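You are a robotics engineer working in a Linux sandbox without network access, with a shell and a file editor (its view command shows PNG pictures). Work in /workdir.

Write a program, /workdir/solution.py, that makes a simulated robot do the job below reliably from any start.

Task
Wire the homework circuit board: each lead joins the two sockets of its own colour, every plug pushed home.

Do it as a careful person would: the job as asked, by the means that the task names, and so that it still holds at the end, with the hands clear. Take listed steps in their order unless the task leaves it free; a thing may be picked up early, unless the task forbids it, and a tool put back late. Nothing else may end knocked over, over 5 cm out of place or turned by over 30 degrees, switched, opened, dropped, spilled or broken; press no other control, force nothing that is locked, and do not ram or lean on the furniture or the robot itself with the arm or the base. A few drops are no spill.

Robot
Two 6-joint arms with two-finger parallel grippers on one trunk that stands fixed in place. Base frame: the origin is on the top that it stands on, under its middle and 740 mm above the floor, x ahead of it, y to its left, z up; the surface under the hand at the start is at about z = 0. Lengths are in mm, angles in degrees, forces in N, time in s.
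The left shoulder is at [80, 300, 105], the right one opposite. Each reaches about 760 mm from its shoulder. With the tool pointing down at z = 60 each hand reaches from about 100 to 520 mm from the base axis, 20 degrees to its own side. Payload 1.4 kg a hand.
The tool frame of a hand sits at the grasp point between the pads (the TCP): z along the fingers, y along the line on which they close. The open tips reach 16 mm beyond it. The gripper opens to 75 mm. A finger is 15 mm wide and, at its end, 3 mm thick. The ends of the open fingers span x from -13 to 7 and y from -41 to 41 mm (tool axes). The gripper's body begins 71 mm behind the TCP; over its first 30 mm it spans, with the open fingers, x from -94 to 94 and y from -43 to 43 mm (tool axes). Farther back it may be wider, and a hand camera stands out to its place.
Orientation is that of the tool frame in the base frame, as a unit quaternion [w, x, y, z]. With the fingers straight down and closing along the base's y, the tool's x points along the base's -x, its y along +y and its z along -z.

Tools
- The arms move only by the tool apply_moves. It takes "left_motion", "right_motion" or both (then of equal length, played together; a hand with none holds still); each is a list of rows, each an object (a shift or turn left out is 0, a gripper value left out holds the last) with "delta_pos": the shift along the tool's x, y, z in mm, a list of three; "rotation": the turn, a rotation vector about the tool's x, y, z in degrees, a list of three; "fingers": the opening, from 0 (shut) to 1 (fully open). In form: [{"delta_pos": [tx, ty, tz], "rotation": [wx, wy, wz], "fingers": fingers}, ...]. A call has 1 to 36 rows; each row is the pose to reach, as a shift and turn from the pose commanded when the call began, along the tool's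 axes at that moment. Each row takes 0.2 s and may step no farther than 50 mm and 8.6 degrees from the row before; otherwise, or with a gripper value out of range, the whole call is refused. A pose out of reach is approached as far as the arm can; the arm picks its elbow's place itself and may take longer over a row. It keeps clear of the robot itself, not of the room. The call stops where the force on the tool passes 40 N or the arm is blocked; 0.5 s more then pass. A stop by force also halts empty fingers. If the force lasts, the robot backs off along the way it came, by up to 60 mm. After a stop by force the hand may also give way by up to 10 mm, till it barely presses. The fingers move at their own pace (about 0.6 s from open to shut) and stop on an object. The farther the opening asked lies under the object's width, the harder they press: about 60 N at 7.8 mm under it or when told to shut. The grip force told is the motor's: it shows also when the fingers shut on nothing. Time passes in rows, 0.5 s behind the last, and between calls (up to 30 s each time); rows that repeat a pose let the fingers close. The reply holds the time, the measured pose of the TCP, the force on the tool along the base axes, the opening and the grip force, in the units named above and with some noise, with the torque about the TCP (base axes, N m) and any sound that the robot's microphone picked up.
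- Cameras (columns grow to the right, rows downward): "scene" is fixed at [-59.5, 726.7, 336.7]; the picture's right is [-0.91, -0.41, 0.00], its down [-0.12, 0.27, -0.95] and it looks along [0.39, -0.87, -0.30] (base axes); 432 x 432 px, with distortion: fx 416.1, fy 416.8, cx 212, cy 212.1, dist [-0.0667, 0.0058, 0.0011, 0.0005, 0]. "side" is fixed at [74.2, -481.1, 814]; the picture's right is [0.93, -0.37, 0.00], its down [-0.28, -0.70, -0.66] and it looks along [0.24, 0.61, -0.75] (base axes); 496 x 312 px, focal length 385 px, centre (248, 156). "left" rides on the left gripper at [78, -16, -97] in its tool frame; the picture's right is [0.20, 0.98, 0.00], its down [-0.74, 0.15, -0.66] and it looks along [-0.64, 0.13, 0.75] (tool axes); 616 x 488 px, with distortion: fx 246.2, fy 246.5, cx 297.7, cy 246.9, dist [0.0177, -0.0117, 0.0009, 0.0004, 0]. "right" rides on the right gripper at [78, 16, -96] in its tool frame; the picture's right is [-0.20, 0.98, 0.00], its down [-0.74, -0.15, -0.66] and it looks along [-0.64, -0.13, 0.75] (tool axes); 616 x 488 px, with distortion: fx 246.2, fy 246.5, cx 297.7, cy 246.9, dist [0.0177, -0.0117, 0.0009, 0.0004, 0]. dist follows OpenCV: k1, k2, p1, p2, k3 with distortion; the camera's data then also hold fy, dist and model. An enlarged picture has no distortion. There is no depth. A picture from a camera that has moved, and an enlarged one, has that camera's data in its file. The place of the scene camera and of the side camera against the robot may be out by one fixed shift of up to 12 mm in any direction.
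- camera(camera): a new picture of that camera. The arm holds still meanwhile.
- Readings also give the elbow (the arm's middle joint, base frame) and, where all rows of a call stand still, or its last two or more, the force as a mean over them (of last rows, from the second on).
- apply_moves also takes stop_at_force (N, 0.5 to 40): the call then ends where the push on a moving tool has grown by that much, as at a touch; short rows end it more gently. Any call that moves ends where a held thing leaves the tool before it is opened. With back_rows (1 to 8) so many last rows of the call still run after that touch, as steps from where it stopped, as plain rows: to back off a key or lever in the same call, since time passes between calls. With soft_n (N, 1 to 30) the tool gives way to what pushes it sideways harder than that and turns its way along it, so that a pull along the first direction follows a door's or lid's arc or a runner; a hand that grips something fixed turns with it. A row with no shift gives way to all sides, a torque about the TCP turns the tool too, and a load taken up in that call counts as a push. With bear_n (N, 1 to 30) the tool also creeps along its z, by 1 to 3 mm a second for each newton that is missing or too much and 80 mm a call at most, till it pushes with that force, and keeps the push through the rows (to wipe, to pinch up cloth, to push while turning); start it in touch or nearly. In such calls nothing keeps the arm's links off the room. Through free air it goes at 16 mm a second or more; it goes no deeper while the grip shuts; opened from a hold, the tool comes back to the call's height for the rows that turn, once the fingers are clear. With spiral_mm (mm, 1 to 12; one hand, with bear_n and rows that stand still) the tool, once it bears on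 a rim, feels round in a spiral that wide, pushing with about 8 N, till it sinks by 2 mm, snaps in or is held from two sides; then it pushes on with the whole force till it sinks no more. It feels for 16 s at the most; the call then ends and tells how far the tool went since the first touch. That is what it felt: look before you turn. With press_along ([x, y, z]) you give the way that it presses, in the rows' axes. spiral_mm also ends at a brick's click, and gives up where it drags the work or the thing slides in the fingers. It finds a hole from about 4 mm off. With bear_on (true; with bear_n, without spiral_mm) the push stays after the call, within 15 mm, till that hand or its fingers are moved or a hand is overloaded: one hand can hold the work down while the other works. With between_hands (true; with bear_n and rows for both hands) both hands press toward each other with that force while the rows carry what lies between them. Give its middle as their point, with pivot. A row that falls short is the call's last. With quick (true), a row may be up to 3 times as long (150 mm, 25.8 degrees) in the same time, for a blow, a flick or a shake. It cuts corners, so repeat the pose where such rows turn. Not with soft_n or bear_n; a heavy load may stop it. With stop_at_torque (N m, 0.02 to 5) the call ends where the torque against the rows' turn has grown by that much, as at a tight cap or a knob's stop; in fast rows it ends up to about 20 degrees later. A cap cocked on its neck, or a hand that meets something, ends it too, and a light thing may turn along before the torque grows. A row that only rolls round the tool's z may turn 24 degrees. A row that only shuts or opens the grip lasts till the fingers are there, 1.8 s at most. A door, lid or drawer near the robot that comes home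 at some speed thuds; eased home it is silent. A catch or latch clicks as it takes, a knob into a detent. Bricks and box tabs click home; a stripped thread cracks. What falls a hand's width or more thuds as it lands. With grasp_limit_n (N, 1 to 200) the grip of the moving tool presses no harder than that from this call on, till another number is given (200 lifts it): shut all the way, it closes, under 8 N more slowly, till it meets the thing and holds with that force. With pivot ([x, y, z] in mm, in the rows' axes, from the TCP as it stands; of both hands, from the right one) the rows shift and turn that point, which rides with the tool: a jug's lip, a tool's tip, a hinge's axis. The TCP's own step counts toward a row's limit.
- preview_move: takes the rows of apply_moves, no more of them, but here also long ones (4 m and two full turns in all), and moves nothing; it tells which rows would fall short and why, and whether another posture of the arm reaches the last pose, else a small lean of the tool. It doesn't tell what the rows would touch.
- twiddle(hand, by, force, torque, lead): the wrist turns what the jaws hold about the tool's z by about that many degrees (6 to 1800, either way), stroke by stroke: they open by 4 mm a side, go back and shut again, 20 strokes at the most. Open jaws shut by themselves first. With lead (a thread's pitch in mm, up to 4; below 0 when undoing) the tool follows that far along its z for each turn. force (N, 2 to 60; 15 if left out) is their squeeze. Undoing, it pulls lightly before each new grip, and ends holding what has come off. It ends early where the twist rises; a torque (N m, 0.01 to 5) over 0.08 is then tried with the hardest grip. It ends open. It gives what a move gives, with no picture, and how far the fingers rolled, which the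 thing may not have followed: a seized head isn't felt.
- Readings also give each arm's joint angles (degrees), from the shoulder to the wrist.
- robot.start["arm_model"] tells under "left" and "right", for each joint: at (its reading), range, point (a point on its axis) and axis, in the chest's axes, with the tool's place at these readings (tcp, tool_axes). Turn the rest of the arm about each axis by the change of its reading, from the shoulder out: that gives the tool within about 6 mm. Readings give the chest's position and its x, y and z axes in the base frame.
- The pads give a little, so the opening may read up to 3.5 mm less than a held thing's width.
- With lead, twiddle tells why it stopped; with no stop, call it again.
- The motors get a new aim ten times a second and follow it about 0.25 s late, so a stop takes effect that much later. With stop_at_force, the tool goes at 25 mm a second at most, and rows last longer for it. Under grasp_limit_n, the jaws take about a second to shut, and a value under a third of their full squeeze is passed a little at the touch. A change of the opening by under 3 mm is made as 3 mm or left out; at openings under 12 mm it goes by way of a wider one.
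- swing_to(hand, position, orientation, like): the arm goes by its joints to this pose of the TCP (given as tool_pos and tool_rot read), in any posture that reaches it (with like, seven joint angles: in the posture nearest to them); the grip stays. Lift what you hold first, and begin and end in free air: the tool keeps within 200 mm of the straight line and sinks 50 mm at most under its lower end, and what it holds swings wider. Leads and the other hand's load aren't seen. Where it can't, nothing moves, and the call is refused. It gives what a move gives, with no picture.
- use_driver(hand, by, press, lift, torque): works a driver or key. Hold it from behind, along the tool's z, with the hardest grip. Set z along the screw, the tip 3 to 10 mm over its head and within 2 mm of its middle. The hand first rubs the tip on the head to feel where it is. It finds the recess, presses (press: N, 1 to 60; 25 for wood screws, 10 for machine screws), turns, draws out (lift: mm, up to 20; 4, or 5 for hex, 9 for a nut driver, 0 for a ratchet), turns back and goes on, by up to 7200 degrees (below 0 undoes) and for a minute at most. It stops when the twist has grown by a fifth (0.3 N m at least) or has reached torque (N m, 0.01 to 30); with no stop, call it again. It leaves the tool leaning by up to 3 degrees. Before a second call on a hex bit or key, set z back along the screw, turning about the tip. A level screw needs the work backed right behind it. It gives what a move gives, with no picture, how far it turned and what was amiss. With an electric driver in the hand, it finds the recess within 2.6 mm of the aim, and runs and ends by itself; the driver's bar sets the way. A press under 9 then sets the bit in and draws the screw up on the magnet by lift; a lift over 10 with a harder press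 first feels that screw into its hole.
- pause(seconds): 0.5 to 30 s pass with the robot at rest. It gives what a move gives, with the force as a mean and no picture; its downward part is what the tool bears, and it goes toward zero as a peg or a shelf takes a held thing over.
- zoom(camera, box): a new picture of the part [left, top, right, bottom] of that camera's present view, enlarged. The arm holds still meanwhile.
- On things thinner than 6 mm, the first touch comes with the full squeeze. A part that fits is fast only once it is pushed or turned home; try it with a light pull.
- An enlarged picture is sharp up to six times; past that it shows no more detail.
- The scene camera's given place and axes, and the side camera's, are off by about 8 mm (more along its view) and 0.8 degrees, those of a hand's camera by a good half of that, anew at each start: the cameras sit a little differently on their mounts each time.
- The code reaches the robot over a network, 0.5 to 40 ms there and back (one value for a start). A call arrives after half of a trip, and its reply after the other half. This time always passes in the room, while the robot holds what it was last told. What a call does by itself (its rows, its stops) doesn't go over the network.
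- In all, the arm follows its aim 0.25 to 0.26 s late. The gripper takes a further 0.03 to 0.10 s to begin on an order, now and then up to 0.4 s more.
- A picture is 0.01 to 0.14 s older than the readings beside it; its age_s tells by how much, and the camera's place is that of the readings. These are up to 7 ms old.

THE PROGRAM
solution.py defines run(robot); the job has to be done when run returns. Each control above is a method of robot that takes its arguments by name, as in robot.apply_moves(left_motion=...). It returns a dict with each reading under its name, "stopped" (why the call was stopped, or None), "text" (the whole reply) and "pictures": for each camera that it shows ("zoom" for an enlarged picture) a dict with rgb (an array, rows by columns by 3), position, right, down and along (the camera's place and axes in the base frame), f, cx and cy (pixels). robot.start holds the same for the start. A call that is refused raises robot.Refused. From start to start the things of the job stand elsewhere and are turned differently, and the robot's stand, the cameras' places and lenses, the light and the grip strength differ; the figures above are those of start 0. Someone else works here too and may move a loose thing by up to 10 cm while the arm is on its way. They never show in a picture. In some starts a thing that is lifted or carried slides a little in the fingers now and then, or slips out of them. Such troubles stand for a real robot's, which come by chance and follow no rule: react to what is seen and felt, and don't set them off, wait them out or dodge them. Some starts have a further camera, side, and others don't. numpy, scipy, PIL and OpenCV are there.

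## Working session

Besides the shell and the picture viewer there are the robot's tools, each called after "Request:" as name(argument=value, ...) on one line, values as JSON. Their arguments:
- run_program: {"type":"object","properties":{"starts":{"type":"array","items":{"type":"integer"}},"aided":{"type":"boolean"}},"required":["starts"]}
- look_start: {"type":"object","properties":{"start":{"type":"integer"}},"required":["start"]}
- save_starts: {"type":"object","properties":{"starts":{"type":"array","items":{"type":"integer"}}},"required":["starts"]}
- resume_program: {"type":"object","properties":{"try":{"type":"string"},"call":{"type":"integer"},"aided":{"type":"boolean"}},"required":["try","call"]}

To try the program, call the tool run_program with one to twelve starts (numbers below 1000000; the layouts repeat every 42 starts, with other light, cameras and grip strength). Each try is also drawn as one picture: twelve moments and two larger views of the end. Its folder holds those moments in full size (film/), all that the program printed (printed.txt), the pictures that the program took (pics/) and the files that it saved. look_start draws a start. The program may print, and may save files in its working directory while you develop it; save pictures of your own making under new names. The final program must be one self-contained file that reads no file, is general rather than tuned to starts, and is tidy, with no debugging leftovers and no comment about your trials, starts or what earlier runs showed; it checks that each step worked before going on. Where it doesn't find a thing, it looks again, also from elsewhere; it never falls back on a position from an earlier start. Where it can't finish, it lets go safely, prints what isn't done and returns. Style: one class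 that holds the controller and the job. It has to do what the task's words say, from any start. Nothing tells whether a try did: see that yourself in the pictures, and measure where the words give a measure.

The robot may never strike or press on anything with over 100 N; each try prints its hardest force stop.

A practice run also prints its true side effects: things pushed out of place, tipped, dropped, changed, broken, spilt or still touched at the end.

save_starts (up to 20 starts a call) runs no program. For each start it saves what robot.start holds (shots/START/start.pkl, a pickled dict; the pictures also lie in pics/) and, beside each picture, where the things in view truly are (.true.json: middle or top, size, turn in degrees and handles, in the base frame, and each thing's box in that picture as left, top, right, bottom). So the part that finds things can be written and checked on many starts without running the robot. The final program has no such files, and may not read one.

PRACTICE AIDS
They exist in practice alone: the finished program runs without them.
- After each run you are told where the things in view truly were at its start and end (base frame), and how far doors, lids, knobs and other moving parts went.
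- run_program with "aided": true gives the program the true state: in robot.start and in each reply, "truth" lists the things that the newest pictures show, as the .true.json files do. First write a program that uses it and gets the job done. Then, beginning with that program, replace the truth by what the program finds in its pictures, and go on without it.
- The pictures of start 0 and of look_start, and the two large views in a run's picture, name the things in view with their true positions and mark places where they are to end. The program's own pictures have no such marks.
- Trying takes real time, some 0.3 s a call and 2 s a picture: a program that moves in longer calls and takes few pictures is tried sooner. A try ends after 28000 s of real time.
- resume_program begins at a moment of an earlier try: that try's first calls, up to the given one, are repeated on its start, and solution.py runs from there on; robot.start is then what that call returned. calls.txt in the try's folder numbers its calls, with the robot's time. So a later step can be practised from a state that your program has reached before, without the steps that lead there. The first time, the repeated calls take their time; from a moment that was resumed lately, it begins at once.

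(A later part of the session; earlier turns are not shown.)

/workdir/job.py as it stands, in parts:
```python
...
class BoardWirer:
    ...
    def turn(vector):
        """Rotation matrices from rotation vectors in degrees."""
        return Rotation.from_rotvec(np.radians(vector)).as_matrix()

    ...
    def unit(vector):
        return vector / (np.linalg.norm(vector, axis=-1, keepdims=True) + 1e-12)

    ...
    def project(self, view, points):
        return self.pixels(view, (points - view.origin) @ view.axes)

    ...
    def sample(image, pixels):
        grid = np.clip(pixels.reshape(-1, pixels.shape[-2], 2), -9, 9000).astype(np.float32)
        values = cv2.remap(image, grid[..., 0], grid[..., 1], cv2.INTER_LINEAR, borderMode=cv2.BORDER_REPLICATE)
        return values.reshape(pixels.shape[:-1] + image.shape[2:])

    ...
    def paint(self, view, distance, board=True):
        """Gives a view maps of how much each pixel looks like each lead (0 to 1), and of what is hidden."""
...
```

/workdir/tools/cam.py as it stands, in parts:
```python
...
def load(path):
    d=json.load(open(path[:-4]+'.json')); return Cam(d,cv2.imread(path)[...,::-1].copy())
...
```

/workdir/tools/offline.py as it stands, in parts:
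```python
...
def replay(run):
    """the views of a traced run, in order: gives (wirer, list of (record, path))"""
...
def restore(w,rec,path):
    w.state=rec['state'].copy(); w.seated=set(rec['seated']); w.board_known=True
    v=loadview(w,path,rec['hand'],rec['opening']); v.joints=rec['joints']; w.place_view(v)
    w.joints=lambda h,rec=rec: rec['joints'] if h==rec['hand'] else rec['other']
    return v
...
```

```bash
cd /workdir && for s in 23 24 25 29 3 26; do grep -h -B9 "TROUBLE the .* plug cannot" runs/027_start$s/trace.txt | grep -v "preview\|shut\|STEP" | cut -c1-160; done; cat /tmp/pic.py; python3 /tmp/pic.py 3 027_start22:260,266 027_start5:246,252 027_start26:239,245
```

```text
[198 334s]   inspect red [ 211. -252.] -> [ 211.5 -252.     6. ] -104 score 1.30 lead 1.00 sup 1.00 true [ 209.  -249.1    6. ] -105 tilt 90
[199 334s] PLAN red [ 212. -252.] left flip 0.0 skew 0.0 roll 0.0 tilt 35.0 ahead 11.2 open 25.0 cost 0.0 land None
[203 349s]   inspect red [ 212. -252.] -> [ 210.3 -254.4    6. ] -104 score 1.19 lead 0.67 sup 1.00 true [ 209.  -249.1    6. ] -105 tilt 90
[205 351s]   low look [ 208.9 -251.     6.8] -104 edge 0.67
[208 353s]   touch left off [-0.2  0.1  0.9] F [-0.3, 1.0, 1.7]
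[210 356s]   picked w 11.3 56.8 held [-2.   0.  14.7]
[211 356s]   held change along -0.5 up 3.5 side -0.1 pitch 14.4 tip 11.2 looks 1
[211 356s] TROUBLE the red plug cannot be pushed in as it is held
--
[282 471s]   inspect red [ 284. -203.] -> [ 284.8 -203.8    5.7] -97 score 1.18 lead 1.00 sup 0.94 true [ 284.5 -209.     6. ] 83 tilt 90
[284 477s] PLAN red [ 285. -204.] left flip 0.0 skew 0.0 roll 0.0 tilt 35.0 ahead 11.2 open 25.0 cost 0.2 land None
[288 489s]   inspect red [ 285. -204.] -> [ 291.4 -208.2    5.9] -97 score 1.20 lead 0.67 sup 1.00 true [ 284.5 -209.     6. ] 83 tilt 90
[290 490s]   low look [ 291.8 -204.1    6.5] -97 edge 0.66
[293 493s]   touch left off [-1.  -1.9  0.9] F [-1.1, 0.9, 0.8]
[297 496s]   touch left off [-0.3  0.2  1.8] F [-0.9, 0.9, -0.6]
[299 498s]   picked w 11.3 57.2 held [-1.   0.  14.6]
[300 498s]   held change along 0.3 up 4.6 side -0.4 pitch 19.1 tip 14.7 looks 1
[300 498s] TROUBLE the red plug cannot be pushed in as it is held
[228 392s]   inspect red [230. -80.] -> [229.3 -79.4   5.9] -168 score 1.23 lead 1.00 sup 0.94 true [227.9 -79.2   6. ] -168 tilt 90
[229 392s]   inspect red [ 238. -119.] -> [ 237.8 -118.8    5.9] -168 score 1.24 lead 1.00 sup 0.94 true [ 235.9 -119.2    6. ] -168 tilt 90
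[229 392s] PLAN red [229. -79.] left flip 0.0 skew 0.0 roll 0.0 tilt 30.0 ahead 7.0 open 25.0 cost 3.3 land None
[233 407s]   inspect red [229. -79.] -> [225.3 -79.9   6.3] -168 score 1.20 lead 0.67 sup 1.00 true [227.9 -79.2   6. ] -168 tilt 90
[235 409s]   low look [228.1 -78.6   8.8] -167 edge 0.67
[238 412s]   touch left off [-2.4 -0.6 -1. ] F [-2.0, 3.8, -0.2]
[240 414s]   picked w 10.8 57.2 held [ 0.4  0.  12. ]
[241 414s]   held change along -1.2 up -0.0 side -0.2 pitch 0.7 tip 1.3 looks 1
[241 414s] TROUBLE the red plug cannot be pushed in as it is held
--
[309 532s] survey right [187. -92. 149.] red(175,-79,-115|1.23) blue(281,208,-91|0.57)
[310 532s]   inspect red [175. -79.] -> [175.8 -79.    5.9] -115 score 1.30 lead 1.00 sup 1.00 true [170.2 -86.6   7. ] 64 tilt 89
[310 532s] PLAN red [176. -79.] left flip 0.0 skew 0.0 roll 0.0 tilt 35.0 ahead 11.2 open 25.0 cost 0.0 land None
[314 544s]   inspect red [176. -79.] -> [172.9 -85.    6.4] -115 score 1.16 lead 0.66 sup 1.00 true [170.2 -86.6   7. ] 64 tilt 89
[316 546s]   low look [174.3 -77.7   9.8] -115 edge 0.67
[319 548s]   touch left off [-2.4 -0.8 -1.4] F [0.5, 0.4, 1.2]
[321 551s]   picked w 10.8 56.8 held [-3.5  0.  15. ]
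[322 551s]   held change along -0.4 up 3.1 side -0.1 pitch 12.8 tip 9.9 looks 1
[322 551s] TROUBLE the red plug cannot be pushed in as it is held
[225 358s]   inspect red [ 152. -243.] -> None true [ 239.1 -134.9    6. ] 77 tilt 90
[226 358s]   inspect red [ 242. -128.] -> [ 242.7 -128.4    5.8] -103 score 1.13 lead 1.00 sup 0.90 true [ 239.1 -134.9    6. ] 77 tilt 90
[226 358s] PLAN red [ 243. -128.] left flip 0.0 skew 0.0 roll 0.0 tilt 35.0 ahead 11.2 open 25.0 cost 0.0 land None
[230 372s]   inspect red [ 243. -128.] -> [ 240.9 -139.2    6.7] -104 score 1.15 lead 0.60 sup 1.00 true [ 239.1 -134.9    6. ] 77 tilt 90
[232 374s]   low look [ 240.4 -129.8   12.5] -103 edge 0.72
[235 377s]   touch left off [-1.8 -3.3 -1. ] F [1.2, -2.2, 1.4]
[237 379s]   picked w 11.0 59.1 held [-1.6  0.  13.8]
[238 379s]   held change along -2.7 up 5.7 side -0.0 pitch 25.4 tip 19.8 looks 1
[238 379s] TROUBLE the red plug cannot be pushed in as it is held
[257 441s]   inspect red [ 187. -188.] -> None true [ 209.4 -184.7    6. ] 67 tilt 90
[258 441s]   inspect red [ 213. -176.] -> [ 212.9 -176.4    5.9] -113 score 1.30 lead 1.00 sup 0.97 true [ 209.4 -184.7    6. ] 67 tilt 90
[258 441s] PLAN red [ 213. -176.] left flip 0.0 skew 0.0 roll 0.0 tilt 35.0 ahead 11.2 open 25.0 cost 0.0 land None
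[262 458s]   inspect red [ 213. -176.] -> [ 213.4 -186.9    6.5] -113 score 1.13 lead 0.64 sup 1.00 true [ 209.4 -184.7    6. ] 67 tilt 90
[264 459s]   low look [ 213.5 -181.    10.5] -113 edge 0.69
[267 462s]   touch left off [-0.6 -1.8  0.4] F [-0.1, 0.5, 0.5]
[269 464s]   picked w 11.0 52.9 held [-1.1 -0.  13.8]
[270 464s]   held change along -1.1 up 1.2 side -0.2 pitch 4.8 tip 3.9 looks 1
[270 464s] TROUBLE the red plug cannot be pushed in as it is held
--
[280 486s] survey right [ 289. -130.  153.] red(290,-126,-91|1.06)
[281 486s]   inspect red [ 290. -126.] -> [ 290.3 -126.     5.9] -90 score 1.30 lead 1.00 sup 1.00 true [ 290. -135.    6.] 90 tilt 90
[281 486s] PLAN red [ 290. -126.] left flip 0.0 skew 0.0 roll 0.0 tilt 35.0 ahead 11.2 open 25.0 cost 0.2 land None
[285 499s]   inspect red [ 290. -126.] -> [ 294.8 -133.9    6.1] -90 score 1.15 lead 0.67 sup 1.00 true [ 290. -135.    6.] 90 tilt 90
[287 500s]   low look [ 293.3 -124.7   10.8] -90 edge 0.63
[290 503s]   touch left off [-0.4 -1.5 -1. ] F [0.3, -1.4, 1.5]
[292 506s]   picked w 10.8 53.3 held [-3.2  0.  14.8]
[293 506s]   held change along 0.7 up 2.9 side 0.1 pitch 12.5 tip 9.5 looks 1
[293 506s] TROUBLE the red plug cannot be pushed in as it is held
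--
[304 527s]   inspect red [220. -62.] -> None true [ 233.3 -133.     6. ] 95 tilt 90
[305 527s]   inspect red [ 233. -125.] -> [ 233.5 -125.     6. ] -86 score 1.30 lead 1.00 sup 1.00 true [ 233.3 -133.     6. ] 95 tilt 90
[305 527s] PLAN red [ 233. -125.] left flip 0.0 skew 0.0 roll 0.0 tilt 35.0 ahead 11.2 open 25.0 cost 0.2 land None
[309 540s]   inspect red [ 233. -125.] -> [ 236.  -134.3    6.2] -86 score 1.16 lead 0.63 sup 1.00 true [ 233.3 -133.     6. ] 95 tilt 90
[311 542s]   low look [ 234.3 -127.8   10. ] -85 edge 0.60
[314 545s]   touch left off [-1.6 -1.8  0.5] F [0.8, -0.9, 0.0]
[316 547s]   picked w 10.8 52.8 held [-1.2  0.  13.9]
[317 547s]   held change along -2.2 up 3.4 side -0.3 pitch 11.6 tip 9.9 looks 1
[317 547s] TROUBLE the red plug cannot be pushed in as it is held
[226 360s]   inspect red [ 286. -136.] -> [ 286.3 -135.1    6.1] -108 score 1.28 lead 1.00 sup 0.94 true [ 284.6 -137.3    8. ] -114 tilt 80
[226 360s] PLAN red [ 286. -135.] left flip 0.0 skew 0.0 roll 0.0 tilt 35.0 ahead 11.2 open 25.0 cost 0.0 land None
[230 373s]   inspect red [ 286. -135.] -> [ 281.8 -151.2    5.6] -105 score 1.04 lead 0.74 sup 1.00 true [ 284.6 -137.3    8. ] -114 tilt 80
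[232 374s]   low look [ 282.9 -144.3    8.2] -109 edge 0.48
[235 377s]   touch left off [-2.2 -1.   2.3] F [-1.6, 0.0, -0.5]
[239 380s]   touch left off [-0.9  1.1  0.8] F [-4.0, 6.8, -1.6]
[241 383s]   picked w 11.0 53.8 held [-2.3  0.  15.6]
[242 383s]   held change along -4.0 up 6.9 side -0.4 pitch 11.3 tip 13.6 looks 1
[242 383s] TROUBLE the red plug cannot be pushed in as it is held
[232 378s]   inspect red [ 199. -213.] -> [ 199.6 -212.9    5.7] -104 score 1.29 lead 1.00 sup 0.97 true [ 198.  -214.1    6. ] -104 tilt 90
[233 378s] PLAN red [ 200. -213.] left flip 0.0 skew 0.0 roll 0.0 tilt 35.0 ahead 11.2 open 25.0 cost 0.1 land None
[237 392s]   inspect red [ 200. -213.] -> [ 198.2 -223.5    6.8] -105 score 1.18 lead 0.67 sup 1.00 true [ 198.  -214.1    6. ] -104 tilt 90
[239 394s]   low look [ 198.2 -213.5   13.2] -104 edge 0.69
[242 396s]   touch left off [-0.8 -3.7 -0.9] F [-2.3, 3.5, -0.5]
[244 399s]   picked w 10.9 56.8 held [-1.3  0.  13.6]
[245 399s]   held change along -1.7 up 2.7 side -0.0 pitch 13.8 tip 10.3 looks 1
[245 399s] TROUBLE the red plug cannot be pushed in as it is held
--
[510 858s]   inspect yellow [222.  79.] -> [222.5  81.7   6.3] -18 score 1.21 lead 0.72 sup 1.00 true [227.7  77.1   8. ] 133 tilt 97
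[511 858s] PLAN yellow [223.  82.] left flip 0.0 skew 0.0 roll 0.0 tilt 35.0 ahead 11.2 open 25.0 cost 0.0 land None
[513 864s]   inspect yellow [223.  82.] -> [224.5  80.2   6.8] -18 score 0.82 lead 0.33 sup 0.87 true [227.7  77.1   8. ] 133 tilt 97
[515 866s]   low look [224.1  80.5   6.8] -20 edge 0.53
[518 868s]   touch left off [0.4 0.4 1.4] F [0.2, 1.6, -1.1]
[520 871s]   picked w 10.9 56.7 held [-1.  -0.  14.2]
[521 871s]   held change along -1.1 up 1.3 side -0.1 pitch 5.3 tip 4.3 looks 1
[521 871s] TROUBLE the yellow plug cannot be pushed in as it is held
import sys; sys.path.insert(0,'/workdir/tools')
from offline import *; from mont import mont
fs=[];lab=[]
for a in sys.argv[2:]:
    run,ns=a.split(':'); w,recs=replay(run)
    for n in ns.split(','): fs.append(recs[int(n)][1]); lab.append(run+':'+n)
mont(fs,min(len(fs),int(sys.argv[1])),'/workdir/viz/a.png',0.7,lab)
```

View /workdir/viz/a.png

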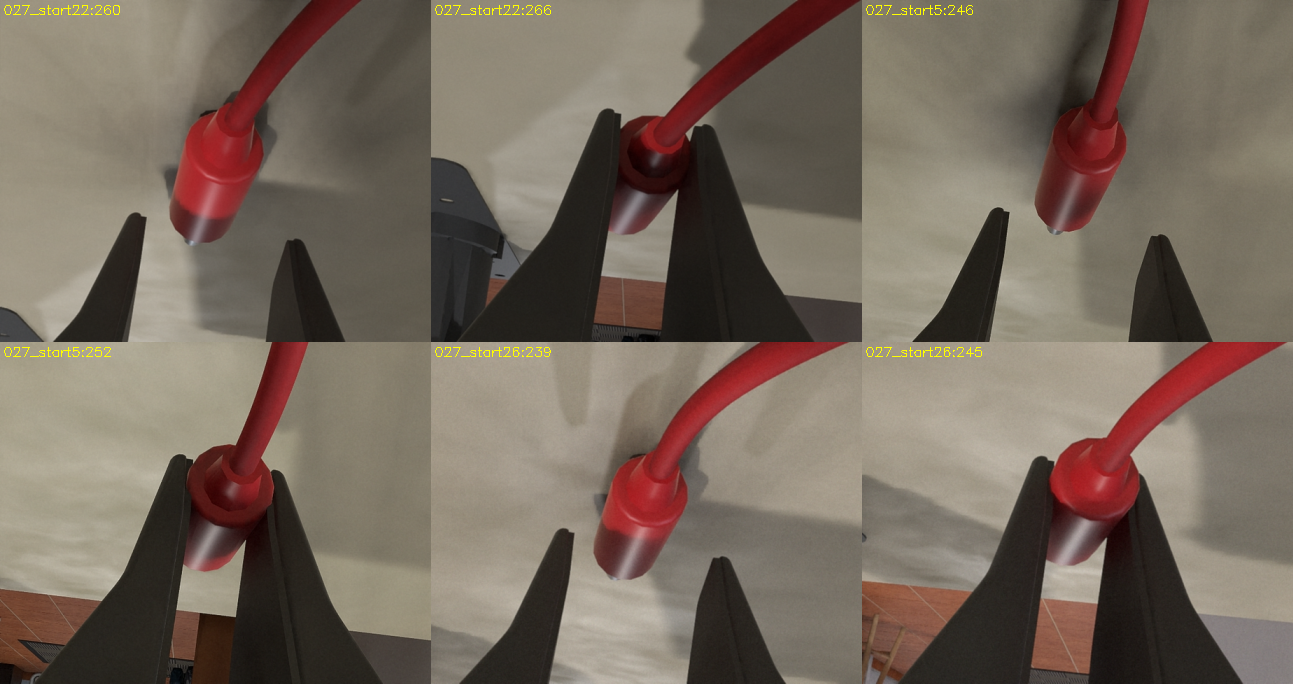

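```bash
cd /workdir && ls runs/027_start22 && sed -n 258,266p runs/027_start22/calls.txt | cut -c1-400; python3 - <<'E'
import re,glob,numpy as np
np.set_printoptions(precision=1,suppress=True,linewidth=170)
def vec(s): return np.array([float(x) for x in s.split()])
for pref in ('023','025','027'):
    rows=[]
    for f in sorted(glob.glob(f'/workdir/runs/{pref}*/trace.txt')):
        cur=None
        for l in open(f):
            m=re.search(r'PLAN (\w+) \[(.*?)\] (\w+) flip (\S+).* tilt (\S+) ahead (\S+) .*land (\S+)',l)
            if m: cur=dict(run=f.split('/')[-2],col=m[1],xy=vec(m[2]),hand=m[3],tilt=float(m[5]),direct=m[7]=='None',t=[])
            if cur is None: continue
            m=re.search(r'touch \w+ off \[(.*?)\]',l)
            if m: cur['t'].append(vec(m[1])[2])
            m=re.search(r'picked w (\S+) \S+ held \[(.*?)\]',l)
            if m: cur['w']=float(m[1]); cur['held']=vec(m[2])
            m=re.search(r'held change along (\S+) up (\S+) side \S+ pitch (\S+)',l)
            if m:
                cur.update(al=float(m[1]),up=float(m[2]),pitch=float(m[3])); rows.append(cur); cur=None
    for name,sel in (('left far',lambda c:c['hand']=='left' and c['xy'][1]<-40),('other',lambda c:not(c['hand']=='left' and c['xy'][1]<-40))):
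        R=[c for c in rows if sel(c)]
        A=np.array([[c['al'],c['up'],c['pitch'],c['up']-14*np.radians(c['pitch']),c['w'],len(c['t'])] for c in R])
        print(pref,name,len(R),'along up pitch rear_up w touches mean',A.mean(0),'sd',A.std(0))
        if name=='left far': print('   pitch',np.sort(A[:,2]))
E
```

```text
calls.txt
film
film.png
pics
points.pkl
printed.txt
solution.py
trace.txt
views.pkl
258 407.6 s zoom
259 409.1 s apply_moves
260 409.1 s zoom
261 410.7 s apply_moves
262 411.5 s apply_moves
263 412.2 s apply_moves
264 413.4 s apply_moves
265 414.7 s apply_moves
266 414.7 s zoom
023 left far 17 along up pitch rear_up w touches mean [ 0.6  0.5  4.8 -0.7 10.9  2. ] sd [1.7 2.2 7.1 0.9 0.2 0. ]
   pitch [-0.5 -0.4 -0.   0.1  0.3  0.9  1.   1.   1.6  2.1  2.2  5.1  7.3  7.4  8.8 21.2 24. ]
023 other 50 along up pitch rear_up w touches mean [ 0.3 -0.1  0.3 -0.2 10.9  1.7] sd [2.1 1.  2.4 1.  0.2 0.4]
025 left far 20 along up pitch rear_up w touches mean [ 0.2  0.2  2.3 -0.3 10.8  1.9] sd [1.9 1.2 3.5 1.  0.2 0.2]
   pitch [-2.9 -1.4 -0.7 -0.4  0.3  0.5  0.5  0.6  0.7  0.9  1.2  1.3  1.6  2.9  3.1  4.6  5.9  7.4  7.4 11.9]
025 other 63 along up pitch rear_up w touches mean [ 0.9 -0.5  0.2 -0.6 10.8  1.9] sd [1.8 0.7 2.3 0.7 0.2 0.3]
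027 left far 35 along up pitch rear_up w touches mean [-0.6  1.1  4.8 -0.  10.9  1.3] sd [1.9 2.2 7.6 1.2 0.2 0.5]
   pitch [-6.5 -3.8 -3.5 -2.8 -2.7 -2.6 -0.3 -0.1 -0.   0.   0.6  0.7  0.7  0.9  0.9  1.   1.   1.   1.3  1.4  1.5  3.4  4.8  5.9 10.2 11.3 11.6 12.5 12.8 13.8 14.4 16.5 17.5
 19.1 25.4]
027 other 76 along up pitch rear_up w touches mean [-0.2 -0.   0.3 -0.1 10.9  1.2] sd [1.9 1.3 2.1 1.1 0.2 0.4]
```

```bash
cd /workdir && cat tools/offline.py && cat src/30_camera.py && nproc
```

```text
"""replay saved pictures as views"""
import sys,glob,json,pickle,cv2,numpy as np
sys.path.insert(0,'/workdir'); sys.path.insert(0,'/workdir/tools')
from types import SimpleNamespace
from job import BoardWirer
np.set_printoptions(precision=1,suppress=True,linewidth=170)
def wirer(start=0,cls=BoardWirer):
    st=pickle.load(open(f'/workdir/shots/{start}/start.pkl','rb'))
    return cls(SimpleNamespace(start=st))
def loadview(w,path,hand=None,opening=75.):
    d=json.load(open(path[:-4]+'.json')); hand=hand or ('left' if 'left' in path else 'right')
    place,axes=w.told_pose(d); rot=axes@w.mounts[hand][1].T; pos=place-rot@w.mounts[hand][0]
    v=SimpleNamespace(hand=hand,rgb=cv2.imread(path)[...,::-1].copy(),opening=opening,joints=w.inverse(hand,pos,rot)[0],
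        lens=np.array([[d['f'],0,d['cx']],[0,d.get('fy',d['f']),d['cy']],[0,0,1.]]),dist=np.array(d.get('dist',np.zeros(5)),float),path=path)
    v.log=np.log(v.rgb.astype(np.float32)+8)
    return w.place_view(v)

def replay(run):
    """the views of a traced run, in order: gives (wirer, list of (record, path))"""
    start=int(run.split('start')[-1]); w=wirer(0)
    try: w=BoardWirer(SimpleNamespace(start=pickle.load(open(f'/workdir/runs/{run}/points.pkl','rb'))[0]['start']))
    except Exception: w=wirer(start)
    recs=pickle.load(open(f'/workdir/runs/{run}/views.pkl','rb'))
    files=sorted((f for f in glob.glob(f'/workdir/runs/{run}/pics/*.png') if not f.split('/')[-1].startswith('000_')),key=lambda f:int(f.split('/')[-1].split('_')[0]))
    if int(run[:3])<22:
        for r in recs: r['state']=convert(w,r['state'])
    return w,{r['n']:(r,f) for r,f in zip(recs,files)}
def restore(w,rec,path):
    w.state=rec['state'].copy(); w.seated=set(rec['seated']); w.board_known=True
    v=loadview(w,path,rec['hand'],rec['opening']); v.joints=rec['joints']; w.place_view(v)
    w.joints=lambda h,rec=rec: rec['joints'] if h==rec['hand'] else rec['other']
    return v
def draw(w,v,im,c,a,col):
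    P,_=w.silhouette(c,a,v.origin)
    for u in w.project(v,P): cv2.circle(im,(int(round(u[0])),int(round(u[1]))),2,col,-1)
    u=w.project(v,c+30*a); cv2.drawMarker(im,(int(u[0]),int(u[1])),col,cv2.MARKER_CROSS,12,1)

def convert(w,st):
    st=st.copy()
    for i,h in enumerate(w.HANDS): st[i*18+15:i*18+18]+=np.radians(st[i*18:i*18+6])@w.chains[h].levers
    return st
    # ------------------------------------------------------------------ cameras

    @staticmethod
    def told_pose(picture):
        axes = np.array([picture["right"], picture["down"], picture["along"]]).T
        return np.array(picture["position"]), Rotation.from_matrix(axes).as_matrix()

    def read_mount(self, hand):
        """The place and axes of a hand's camera in its tool frame, as the robot tells them."""
        pos, rot = self.read_pose(hand)
        place, axes = self.told_pose(self.robot.start["pictures"][hand])
        return (place - pos) @ rot, rot.T @ axes

    def snap(self, hand, box=None):
        """A picture of a hand's camera, or of a part of its view, with the posture it was taken in."""
        if box is None:
            data = self.robot.camera(camera=hand)["pictures"][hand]
        else:
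            data = self.robot.zoom(camera=hand, box=[int(round(edge)) for edge in box])["pictures"]["zoom"]
        place, axes = self.told_pose(data)
        rot = axes @ self.mounts[hand][1].T
        pos = place - rot @ self.mounts[hand][0]
        view = self.make_view(hand, data, self.inverse(hand, pos, rot, self.joints(hand))[0])
        view.log = np.log(view.rgb.astype(np.float32) + 8)
        return view

    def make_view(self, hand, data, joints):
        lens = np.array([[data["f"], 0, data["cx"]], [0, data.get("fy", data["f"]), data["cy"]], [0, 0, 1.0]])
        return self.place_view(SimpleNamespace(hand=hand, rgb=np.asarray(data["rgb"]), opening=self.width(hand), lens=lens,
                                               dist=np.array(data.get("dist", np.zeros(5)), float), joints=joints))

    def close_look(self, hand, point, reach, board=True):
        """An enlarged and painted view of what lies within reach of a point."""
        wide = self.make_view(hand, self.robot.start["pictures"][hand], self.joints(hand))
        size, distance = np.array(wide.rgb.shape[1::-1]), np.linalg.norm(point - wide.origin)
        half = np.clip(reach * wide.lens[0, 0] / distance, 41, 200) * size / size[1]
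        middle = np.clip(self.project(wide, point), half, size - half)
        return self.paint(self.snap(hand, np.r_[middle - half, middle + half]), distance, board)

    def camera_in_tool(self, hand, state=None):
        error, (place, axes) = self.errors(hand, state), self.mounts[hand]
        return place + axes @ error.camera_shift, self.turn(error.camera_turn) @ axes

    def camera_pose(self, hand, joints, state=None):
        pos, rot = self.true_pose(hand, joints, state)
        place, axes = self.camera_in_tool(hand, state)
        return pos + rot @ place, rot @ axes

    def place_view(self, view):
        """Gives a view its true pose by the present calibration."""
        view.origin, view.axes = self.camera_pose(view.hand, view.joints)
        view.tool = self.true_pose(view.hand, view.joints)
        return view

    @staticmethod
    def pixels(view, points):
        """Pixels of points given in the camera's frame."""
        depth = np.maximum(points[..., 2], 1e-3)
        x, y = points[..., 0] / depth, points[..., 1] / depth
        k1, k2, p1, p2, k3 = view.dist
        r2 = np.minimum(x * x + y * y, 3.0)
        gain = 1 + r2 * (k1 + r2 * (k2 + r2 * k3))
        u = x * gain + 2 * p1 * x * y + p2 * (r2 + 2 * x * x)
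        v = y * gain + 2 * p2 * x * y + p1 * (r2 + 2 * y * y)
        return np.stack([view.lens[0, 0] * u + view.lens[0, 2], view.lens[1, 1] * v + view.lens[1, 2]], -1)

    def project(self, view, points):
        return self.pixels(view, (points - view.origin) @ view.axes)

    @staticmethod
    def inside(view, pixels, margin=1):
        height, width = view.rgb.shape[:2]
        return ((pixels > margin) & (pixels < (width - 1 - margin, height - 1 - margin))).all(-1)

    @staticmethod
    def sample(image, pixels):
        grid = np.clip(pixels.reshape(-1, pixels.shape[-2], 2), -9, 9000).astype(np.float32)
        values = cv2.remap(image, grid[..., 0], grid[..., 1], cv2.INTER_LINEAR, borderMode=cv2.BORDER_REPLICATE)
        return values.reshape(pixels.shape[:-1] + image.shape[2:])

    @staticmethod
    def tint(log):
        """Redness, blueness and lightness from the logarithms of the colour channels."""
        return np.stack([log[..., 0] - log[..., 1], log[..., 2] - log[..., 1], 0.7 * log.mean(-1)], -1)

    def paint_tint(self, name):
        return self.tint(np.log(np.array(self.PAINT[name], np.float32) + 8))

2
```

```bash
cd /workdir && cat > /tmp/hp.py <<'E'
import sys,re,time; sys.path.insert(0,'/workdir/tools')
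from offline import *
G=[]
for d in sorted(glob.glob('/workdir/runs/02[57]_*')):
    run=d.split('/')[-1]; w,recs=replay(run); cur=None; lastfit=None
    for n,(r,f) in recs.items():
        if 'fit' not in r: continue
        if lastfit is None or not np.allclose(lastfit[0],r['held'][1]): cur=dict(run=run,colour=r['held'][0],taken=r['held'][2],looks=[]); G.append(cur)
        lastfit=r['fit']
        if len(cur['looks'])>=4: continue
        v=restore(w,r,f); pos,rot=v.tool; w.paint(v,np.linalg.norm(pos+rot@r['held'][1]-v.origin),False)
        rear=pos+rot@(r['fit'][0]+w.REAR*r['fit'][1]); side=rot[:,1]; sight=w.unit(rear-v.origin)
        axes=w.turn(np.outer(np.arange(-7,-48,-0.25),side))@w.unit(sight-side*(sight@side))
        c=rear+28*axes; s2=w.unit(np.cross(axes,v.origin-c))[:,None]; a=np.radians(np.arange(-70,71,5))[:,None]
        out=np.cos(a)*np.cross(s2,axes[:,None])+np.sin(a)*s2
        P=lambda r_:w.project(v,c[:,None]+r_*out)
        at=axes@rot
        cur['looks'].append(dict(n=n,tilt=np.degrees(np.arctan2(at[:,2],-at[:,0])),fit=np.degrees(np.arctan2(r['fit'][1][2],-r['fit'][1][0])),
            inner=w.sample(v.smooth,P(5.55)),outer=w.sample(v.smooth,P(6.25)),lev=w.sample(v.maps[cur['colour']],P(5.2)),levo=w.sample(v.maps[cur['colour']],P(6.8)),rear=(rear-pos)@rot))
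pickle.dump(G,open('/tmp/hp.pkl','wb')); print(len(G))
E
time python3 /tmp/hp.py
```

```text
195
real	1m56.170s
user	1m54.873s
sys	0m0.832s
```

```bash
cd /workdir && cat > /tmp/hp2.py <<'E'
import pickle,numpy as np
np.set_printoptions(precision=1,suppress=True,linewidth=170)
G=pickle.load(open('/tmp/hp.pkl','rb')); ang=np.arange(-70,71,5)
def est(g,k,arc=30,wc=0,floor=.12,wd=.5,mode=0):
    E=[];C=[]
    for L in g['looks'][:k]:
        s=np.abs(ang)<=arc; st=np.linalg.norm(L['inner']-L['outer'],axis=-1)[:,s]; c=(st/(st+.25)).mean(-1)
        E.append(c-np.r_[c[:8],c[:-8]])
        lv=L['lev'][:,np.abs(ang)<=50]
        C.append(np.minimum(np.sort(lv,axis=1)[:,-5:].mean(1),0.3)/0.3)
    sh=(np.mean(E,0)+np.median(E,0))/2
    passed=np.r_[np.zeros(10),np.maximum.accumulate(sh)[:-10]]
    tk=np.degrees(np.arctan2(g['taken'][2],-g['taken'][0]))
    sc=sh-.7*np.maximum(passed,floor)-wd*np.abs(np.radians(L['tilt']-tk))+wc*np.mean(C,0)
    return L['tilt'][sc.argmax()]-tk
if __name__=='__main__':
  for g in G:
    tk=np.degrees(np.arctan2(g['taken'][2],-g['taken'][0])); f=np.array([L['fit']-tk for L in g['looks']])
    alt=np.array([est(g,1,45),est(g,1,30,.3),est(g,1,45,.3),est(g,1,30,0,.12,1.5)])
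    if np.ptp(f)>2 or abs(f[0])>6 or np.abs(alt-f[0]).max()>2: print(g['run'],g['colour'],g['looks'][0]['n'],f,'alt',alt)
E
python3 /tmp/hp2.py
```

```text
025_start12 black 108 [4.8 4.5 1.3 1.5] alt [4.8 4.8 4.8 4.8]
025_start13 black 109 [ 0.4  0.5 -2.8 -0. ] alt [-1.5  0.3 -1.5  0.3]
025_start13 red 197 [-15.8] alt [-0.6 -0.6 -0.6 -0.6]
025_start13 red 279 [-5.9 -6.  -0.8 -0.8] alt [-6.   8.3  8.3 -6. ]
025_start16 blue 350 [ 1.  -5.6 -5.4 -5.7] alt [0.9 0.9 0.9 0.9]
025_start17 red 197 [ 2.9 -0.8 -0.8 -0.8] alt [-1.   2.7 -1.  -1. ]
025_start17 yellow 560 [ 1.4 -4.2  0.6  7.8] alt [1.8 8.1 7.8 1.3]
025_start18 red 261 [-7.4 -0.3 -0.8 -0.1] alt [-7.6  0.2  0.2  0.2]
025_start19 red 252 [-4.6 -0.9 -0.9 -0.9] alt [-4.6 -0.4 -0.6 -0.1]
025_start20 red 197 [-12.   -0.3  -0.3  -0.6] alt [-12.1  -0.6  -0.6  -0.3]
025_start20 red 255 [-0.6 -6.6 -6.3 -6.3] alt [-0.6 -0.6 -0.6 -0.6]
025_start21 red 231 [-7.4 -1.4 -1.4 -1.4] alt [-7.4 -1.9 -1.9 -1.9]
027_start1 yellow 505 [ 1.9 -3.4 -3.1 -3.6] alt [1.6 1.9 1.6 1.6]
027_start22 red 266 [-17.8] alt [-17.8  -0.1   0.2  -0.8]
027_start22 red 294 [2.8 2.5 2.5 5.5] alt [3.  3.  3.  2.7]
027_start23 red 211 [-14.6] alt [-14.6   1.4   1.1   1.4]
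027_start23 red 300 [-19.5] alt [-19.7   1.3   1.3   1.3]
027_start24 red 267 [-10.2  -0.6  -0.8  -0.8] alt [-10.3 -10.3 -10.3  -0.8]
027_start24 red 322 [-13.] alt [2.3 6.5 6.5 0. ]
027_start24 black 651 [-2.3 -2.4 -2.7  8.5] alt [-2.2 -2.2 -2.2 -2.2]
027_start24 black 717 [-12.9  -0.8  -0.4  -0.2] alt [  1.  -13.    1.    1.2]
027_start25 red 187 [-5.9 -0.2 -0.2 -0.2] alt [-6.   9.   8.3 -6. ]
027_start25 red 238 [-26.3] alt [-26.4  11.9  11.9  -0.1]
027_start25 red 263 [6.5 5.6 5.6 5.6] alt [6.4 6.4 6.4 0.4]
027_start25 yellow 542 [-6.3 -7.5 -3.6 -2.6] alt [-5.8  8.   8.  -6.3]
027_start26 red 245 [-13.9] alt [-14.2 -14.   11.3  -0.2]
027_start29 red 218 [3.5 0.5 0.4 0.4] alt [-0.5  3.5 -0.5 -0. ]
027_start29 red 270 [-4.9] alt [-5.2  1.1  1.1  1.1]
027_start29 red 293 [-12.6] alt [1.3 1.  1.3 1. ]
027_start29 red 317 [-11.6] alt [1.2 1.2 1.2 1.2]
027_start3 red 184 [ 2.6 -0.2 -0.5 -0.5] alt [-0.7  3.  -0.7 -0.7]
027_start3 red 242 [-11.4] alt [-11.4  10.3  10.3 -11.4]
027_start5 red 252 [-16.8] alt [-16.8   0.2  -0.1   0.2]
```

```bash
cd /workdir && cat > /tmp/hp3.py <<'E'
import pickle,numpy as np,itertools
np.set_printoptions(precision=1,suppress=True,linewidth=170)
G=pickle.load(open('/tmp/hp.pkl','rb')); ang=np.arange(-70,71,5)
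def seq(g,arc=30,wc=0,floor=.12,wd=.5,cap=9,lo=.3,soft=.25,wp=.7):
    E=[];C=[];out=[];last=None
    tk=np.degrees(np.arctan2(g['taken'][2],-g['taken'][0]))
    for L in g['looks']:
        if last is not None and np.linalg.norm(L['rear']-last)>.05: E=[];C=[]
        last=L['rear']
        s=np.abs(ang)<=arc; st=np.linalg.norm(L['inner']-L['outer'],axis=-1)[:,s]; c=(st/(st+soft)).mean(-1)
        E.append(c-np.r_[c[:8],c[:-8]])
        C.append(np.minimum(L['lev'][:,np.abs(ang)<=50].max(1),lo)/lo)
        sh=(np.mean(E,0)+np.median(E,0))/2
        passed=np.r_[np.zeros(10),np.maximum.accumulate(sh)[:-10]]
        sc=sh-wp*np.maximum(passed,floor)-np.minimum(wd*np.abs(np.radians(L['tilt']-tk)),cap)+wc*np.mean(C,0)
        out.append(L['tilt'][sc.argmax()]-tk)
    return np.array(out)
if __name__=='__main__':
  V=[dict(zip(('arc','wc','wd','cap','lo','soft'),p)) for p in itertools.product((30,45),(0,.15,.3),(.5,1.5,2.5),(.25,9),(.1,.3),(.12,.25))]
  R=[[seq(g,**v) for g in G] for v in V]
  T=[np.median([r[i] for r in R],axis=0) for i in range(len(G))]
  T=[np.r_[t[0],[np.median(t[1:])]*(len(t)-1)] if len(t)>1 else t for t in T]
  res=[]
  for v,r in zip(V,R):
    e=np.abs(np.concatenate([a-t for a,t in zip(r,T)])); res.append(((e>2).sum(),(e>5).sum(),v))
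  for x in sorted(res,key=lambda x:x[0]+x[1])[:12]: print(x)
  print([x for x in res if x[2]==dict(arc=30,wc=0,wd=.5,cap=9,lo=.3,soft=.25)])
  best=min(res,key=lambda x:x[0]+x[1]+9*(x[2]['wc']>0))[2]; print(best)
  for g,t in zip(G,T):
    a=seq(g,**best)
    if np.abs(a).max()>3.5 or np.ptp(a)>2: print(g['run'],g['colour'],[L['n'] for L in g['looks']],a,t)
E
python3 /tmp/hp3.py
```

```text
(np.int64(5), np.int64(3), {'arc': 45, 'wc': 0.15, 'wd': 1.5, 'cap': 9, 'lo': 0.3, 'soft': 0.12})
(np.int64(6), np.int64(3), {'arc': 45, 'wc': 0.15, 'wd': 1.5, 'cap': 0.25, 'lo': 0.1, 'soft': 0.25})
(np.int64(6), np.int64(3), {'arc': 45, 'wc': 0.15, 'wd': 1.5, 'cap': 9, 'lo': 0.1, 'soft': 0.25})
(np.int64(6), np.int64(4), {'arc': 45, 'wc': 0.15, 'wd': 1.5, 'cap': 9, 'lo': 0.3, 'soft': 0.25})
(np.int64(6), np.int64(4), {'arc': 45, 'wc': 0.3, 'wd': 2.5, 'cap': 9, 'lo': 0.3, 'soft': 0.12})
(np.int64(6), np.int64(4), {'arc': 45, 'wc': 0.3, 'wd': 2.5, 'cap': 9, 'lo': 0.3, 'soft': 0.25})
(np.int64(7), np.int64(4), {'arc': 45, 'wc': 0.15, 'wd': 1.5, 'cap': 0.25, 'lo': 0.1, 'soft': 0.12})
(np.int64(7), np.int64(4), {'arc': 45, 'wc': 0.15, 'wd': 1.5, 'cap': 9, 'lo': 0.1, 'soft': 0.12})
(np.int64(7), np.int64(4), {'arc': 45, 'wc': 0.15, 'wd': 2.5, 'cap': 0.25, 'lo': 0.1, 'soft': 0.25})
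(np.int64(7), np.int64(4), {'arc': 45, 'wc': 0.3, 'wd': 2.5, 'cap': 9, 'lo': 0.1, 'soft': 0.12})
(np.int64(7), np.int64(5), {'arc': 45, 'wc': 0.15, 'wd': 1.5, 'cap': 0.25, 'lo': 0.3, 'soft': 0.12})
(np.int64(7), np.int64(5), {'arc': 45, 'wc': 0.15, 'wd': 1.5, 'cap': 0.25, 'lo': 0.3, 'soft': 0.25})
[(np.int64(33), np.int64(24), {'arc': 30, 'wc': 0, 'wd': 0.5, 'cap': 9, 'lo': 0.3, 'soft': 0.25})]
{'arc': 45, 'wc': 0, 'wd': 2.5, 'cap': 9, 'lo': 0.1, 'soft': 0.25}
025_start12 black [108, 110, 122, 125] [4.8 4.8 1.1 1. ] [4.8 1.4 1.4 1.4]
025_start16 blue [350, 352, 364, 367] [ 0.9 -5.4 -5.7 -5.7] [ 0.9 -5.7 -5.7 -5.7]
025_start17 yellow [445] [-4.9] [-4.9]
025_start20 red [255, 257, 269, 272] [-0.6 -6.5 -0.  -0. ] [-0.5 -6.5 -6.5 -6.5]
027_start1 yellow [431, 433, 445, 448] [-4.5 -4.7 -4.5 -4.7] [-4.5 -4.7 -4.7 -4.7]
027_start1 yellow [505, 507, 520, 523] [ 1.6 -3.6 -3.6 -3.6] [ 1.6 -3.6 -3.6 -3.6]
027_start22 red [294, 296, 308, 311] [ 2.7  2.7  2.7 -0.6] [2.7 2.7 2.7 2.7]
027_start23 red [324, 326, 338, 341] [3.7 3.4 3.4 3.4] [3.7 3.4 3.4 3.4]
027_start26 yellow [521] [-5.2] [-5.2]
027_start29 red [270] [-4.9] [-4.9]
```

```bash
cd /workdir && cat > /tmp/hp4.py <<'E'
import sys; sys.path.insert(0,'/tmp')
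from hp3 import *
for g in G:
    a=seq(g,arc=45,wc=.15,wd=1.5,cap=.3,lo=.1); b=seq(g,arc=45,wc=0,wd=1.5)
    if np.abs(np.r_[a,b]).max()>3.5 or np.ptp(np.r_[a,b])>2: print(g['run'],g['colour'],[L['n'] for L in g['looks']],a,b)
E
python3 /tmp/hp4.py; python3 /tmp/pic.py 4 025_start20:255,257,269,272 027_start25:542,544 027_start24:651,667 2>&1 | tail -1; grep -n "held change" runs/027_start24/trace.txt | tail -12;  grep -n "held change" runs/027_start25/trace.txt | tail -12
```

```text
025_start12 black [108, 110, 122, 125] [4.8 4.8 1.4 1. ] [4.8 4.8 1.4 1. ]
025_start13 red [279, 282, 294, 297] [-0.7 -0.7 -0.8 -0.8] [-6.  -0.7 -0.8 -0.8]
025_start16 blue [350, 352, 364, 367] [ 0.9 -5.4 -5.7 -5.7] [ 0.9 -5.4 -5.7 -5.7]
025_start17 yellow [445] [-4.9] [-4.9]
025_start17 yellow [560, 562, 574, 577] [1.8 7.8 7.8 7.8] [1.8 1.6 1.1 1.1]
025_start18 red [261, 264, 277, 280] [ 0.2 -0.8 -0.8 -0.4] [-7.3 -0.8 -0.8 -0.4]
025_start19 red [252, 254, 267, 270] [-0.6 -0.6 -0.6 -0.9] [-4.6 -0.6 -0.6 -0.9]
025_start20 red [255, 257, 269, 272] [-0.6 -6.5 -6.5 -6.8] [-0.6 -6.5 -6.5 -6.5]
025_start21 red [231, 234, 246, 249] [-1.9 -1.6 -1.6 -1.6] [-7.4 -1.6 -1.4 -1.4]
027_start1 yellow [431, 433, 445, 448] [-4.5 -4.7 -4.7 -4.7] [-4.5 -4.7 -4.7 -4.7]
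027_start1 yellow [505, 507, 520, 523] [ 1.6 -3.6 -3.6 -3.6] [ 1.6 -3.6 -3.6 -3.6]
027_start22 red [294, 296, 308, 311] [3.  2.7 3.  5.4] [3.  2.7 3.  5.4]
027_start23 red [324, 326, 338, 341] [3.7 3.4 3.4 3.4] [3.7 3.4 3.4 3.4]
027_start25 red [187, 190, 202, 205] [0. 0. 0. 0.] [-6.  0.  0.  0.]
027_start25 red [238] [2.1] [-0.4]
027_start25 red [263, 265, 277, 280] [ 6.4  5.9 -0.9 -1.1] [ 6.4 -0.6 -0.9  3.4]
027_start25 yellow [542, 544, 557, 560] [-5.8  0.2  0.2  0.2] [-5.8  0.2  0.2  0.2]
027_start26 yellow [521] [-5.2] [-5.2]
027_start29 red [270] [-5.4] [-4.9]
027_start3 red [242] [10.3] [1.6]
KeyError: 667
332:[613 996s]   held change along -0.0 up -0.1 side -0.0 pitch -0.2 tip 0.2 looks 4
354:[651 1059s]   held change along 4.8 up -0.7 side -0.3 pitch 2.3 tip 4.8 looks 1
355:[653 1064s]   held change along -0.0 up 0.0 side -0.0 pitch 0.1 tip 0.1 looks 2
361:[665 1080s]   held change along -0.0 up 0.1 side -0.0 pitch 0.3 tip 0.2 looks 3
363:[668 1081s]   held change along -0.3 up -2.7 side -0.0 pitch -11.2 tip 8.6 looks 4
372:[679 1111s]   held change along -0.0 up 0.0 side -0.0 pitch 0.0 tip 0.0 looks 5
374:[682 1112s]   held change along -0.0 up -0.1 side -0.0 pitch -0.5 tip 0.4 looks 6
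394:[717 1182s]   held change along 2.1 up 4.2 side -0.3 pitch 12.8 tip 11.0 looks 1
395:[719 1187s]   held change along -1.6 up -3.1 side 0.1 pitch -12.0 tip 9.7 looks 1
397:[722 1190s]   held change along -0.0 up -0.1 side -0.0 pitch -0.4 tip 0.3 looks 2
403:[734 1207s]   held change along -0.0 up -0.1 side -0.0 pitch -0.2 tip 0.2 looks 3
405:[737 1208s]   held change along -0.0 up 0.0 side -0.0 pitch 0.0 tip 0.0 looks 4
260:[484 800s]   held change along -0.0 up 0.0 side -0.0 pitch 0.0 tip 0.0 looks 3
262:[487 801s]   held change along -0.0 up 0.0 side -0.0 pitch 0.0 tip 0.0 looks 4
293:[542 892s]   held change along -0.9 up 5.3 side -0.3 pitch 6.3 tip 8.7 looks 1
294:[544 897s]   held change along -0.0 up 0.3 side -0.0 pitch 1.2 tip 0.9 looks 2
300:[557 915s]   held change along -0.0 up -1.0 side -0.0 pitch -4.0 tip 3.0 looks 3
302:[560 916s]   held change along -0.0 up -0.2 side -0.0 pitch -1.0 tip 0.8 looks 4
311:[571 946s]   held change along -0.0 up 0.0 side -0.0 pitch 0.0 tip 0.0 looks 5
313:[574 947s]   held change along -0.0 up -0.7 side -0.0 pitch -2.7 tip 2.1 looks 6
333:[606 1012s]   held change along -0.0 up -0.2 side -0.1 pitch -0.3 tip 0.3 looks 1
334:[608 1016s]   held change along -0.0 up -0.0 side -0.0 pitch -0.0 tip 0.0 looks 2
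340:[621 1033s]   held change along -0.0 up 0.0 side -0.0 pitch 0.0 tip 0.0 looks 3
342:[624 1035s]   held change along -0.0 up 0.0 side -0.0 pitch 0.0 tip 0.0 looks 4
```

```bash
cd /workdir && python3 /tmp/pic.py 4 025_start20:255,257 027_start25:542,560 027_start24:651,668 025_start17:560,577 027_start22:294,311 027_start25:263,280
```

```text
(no output)
```

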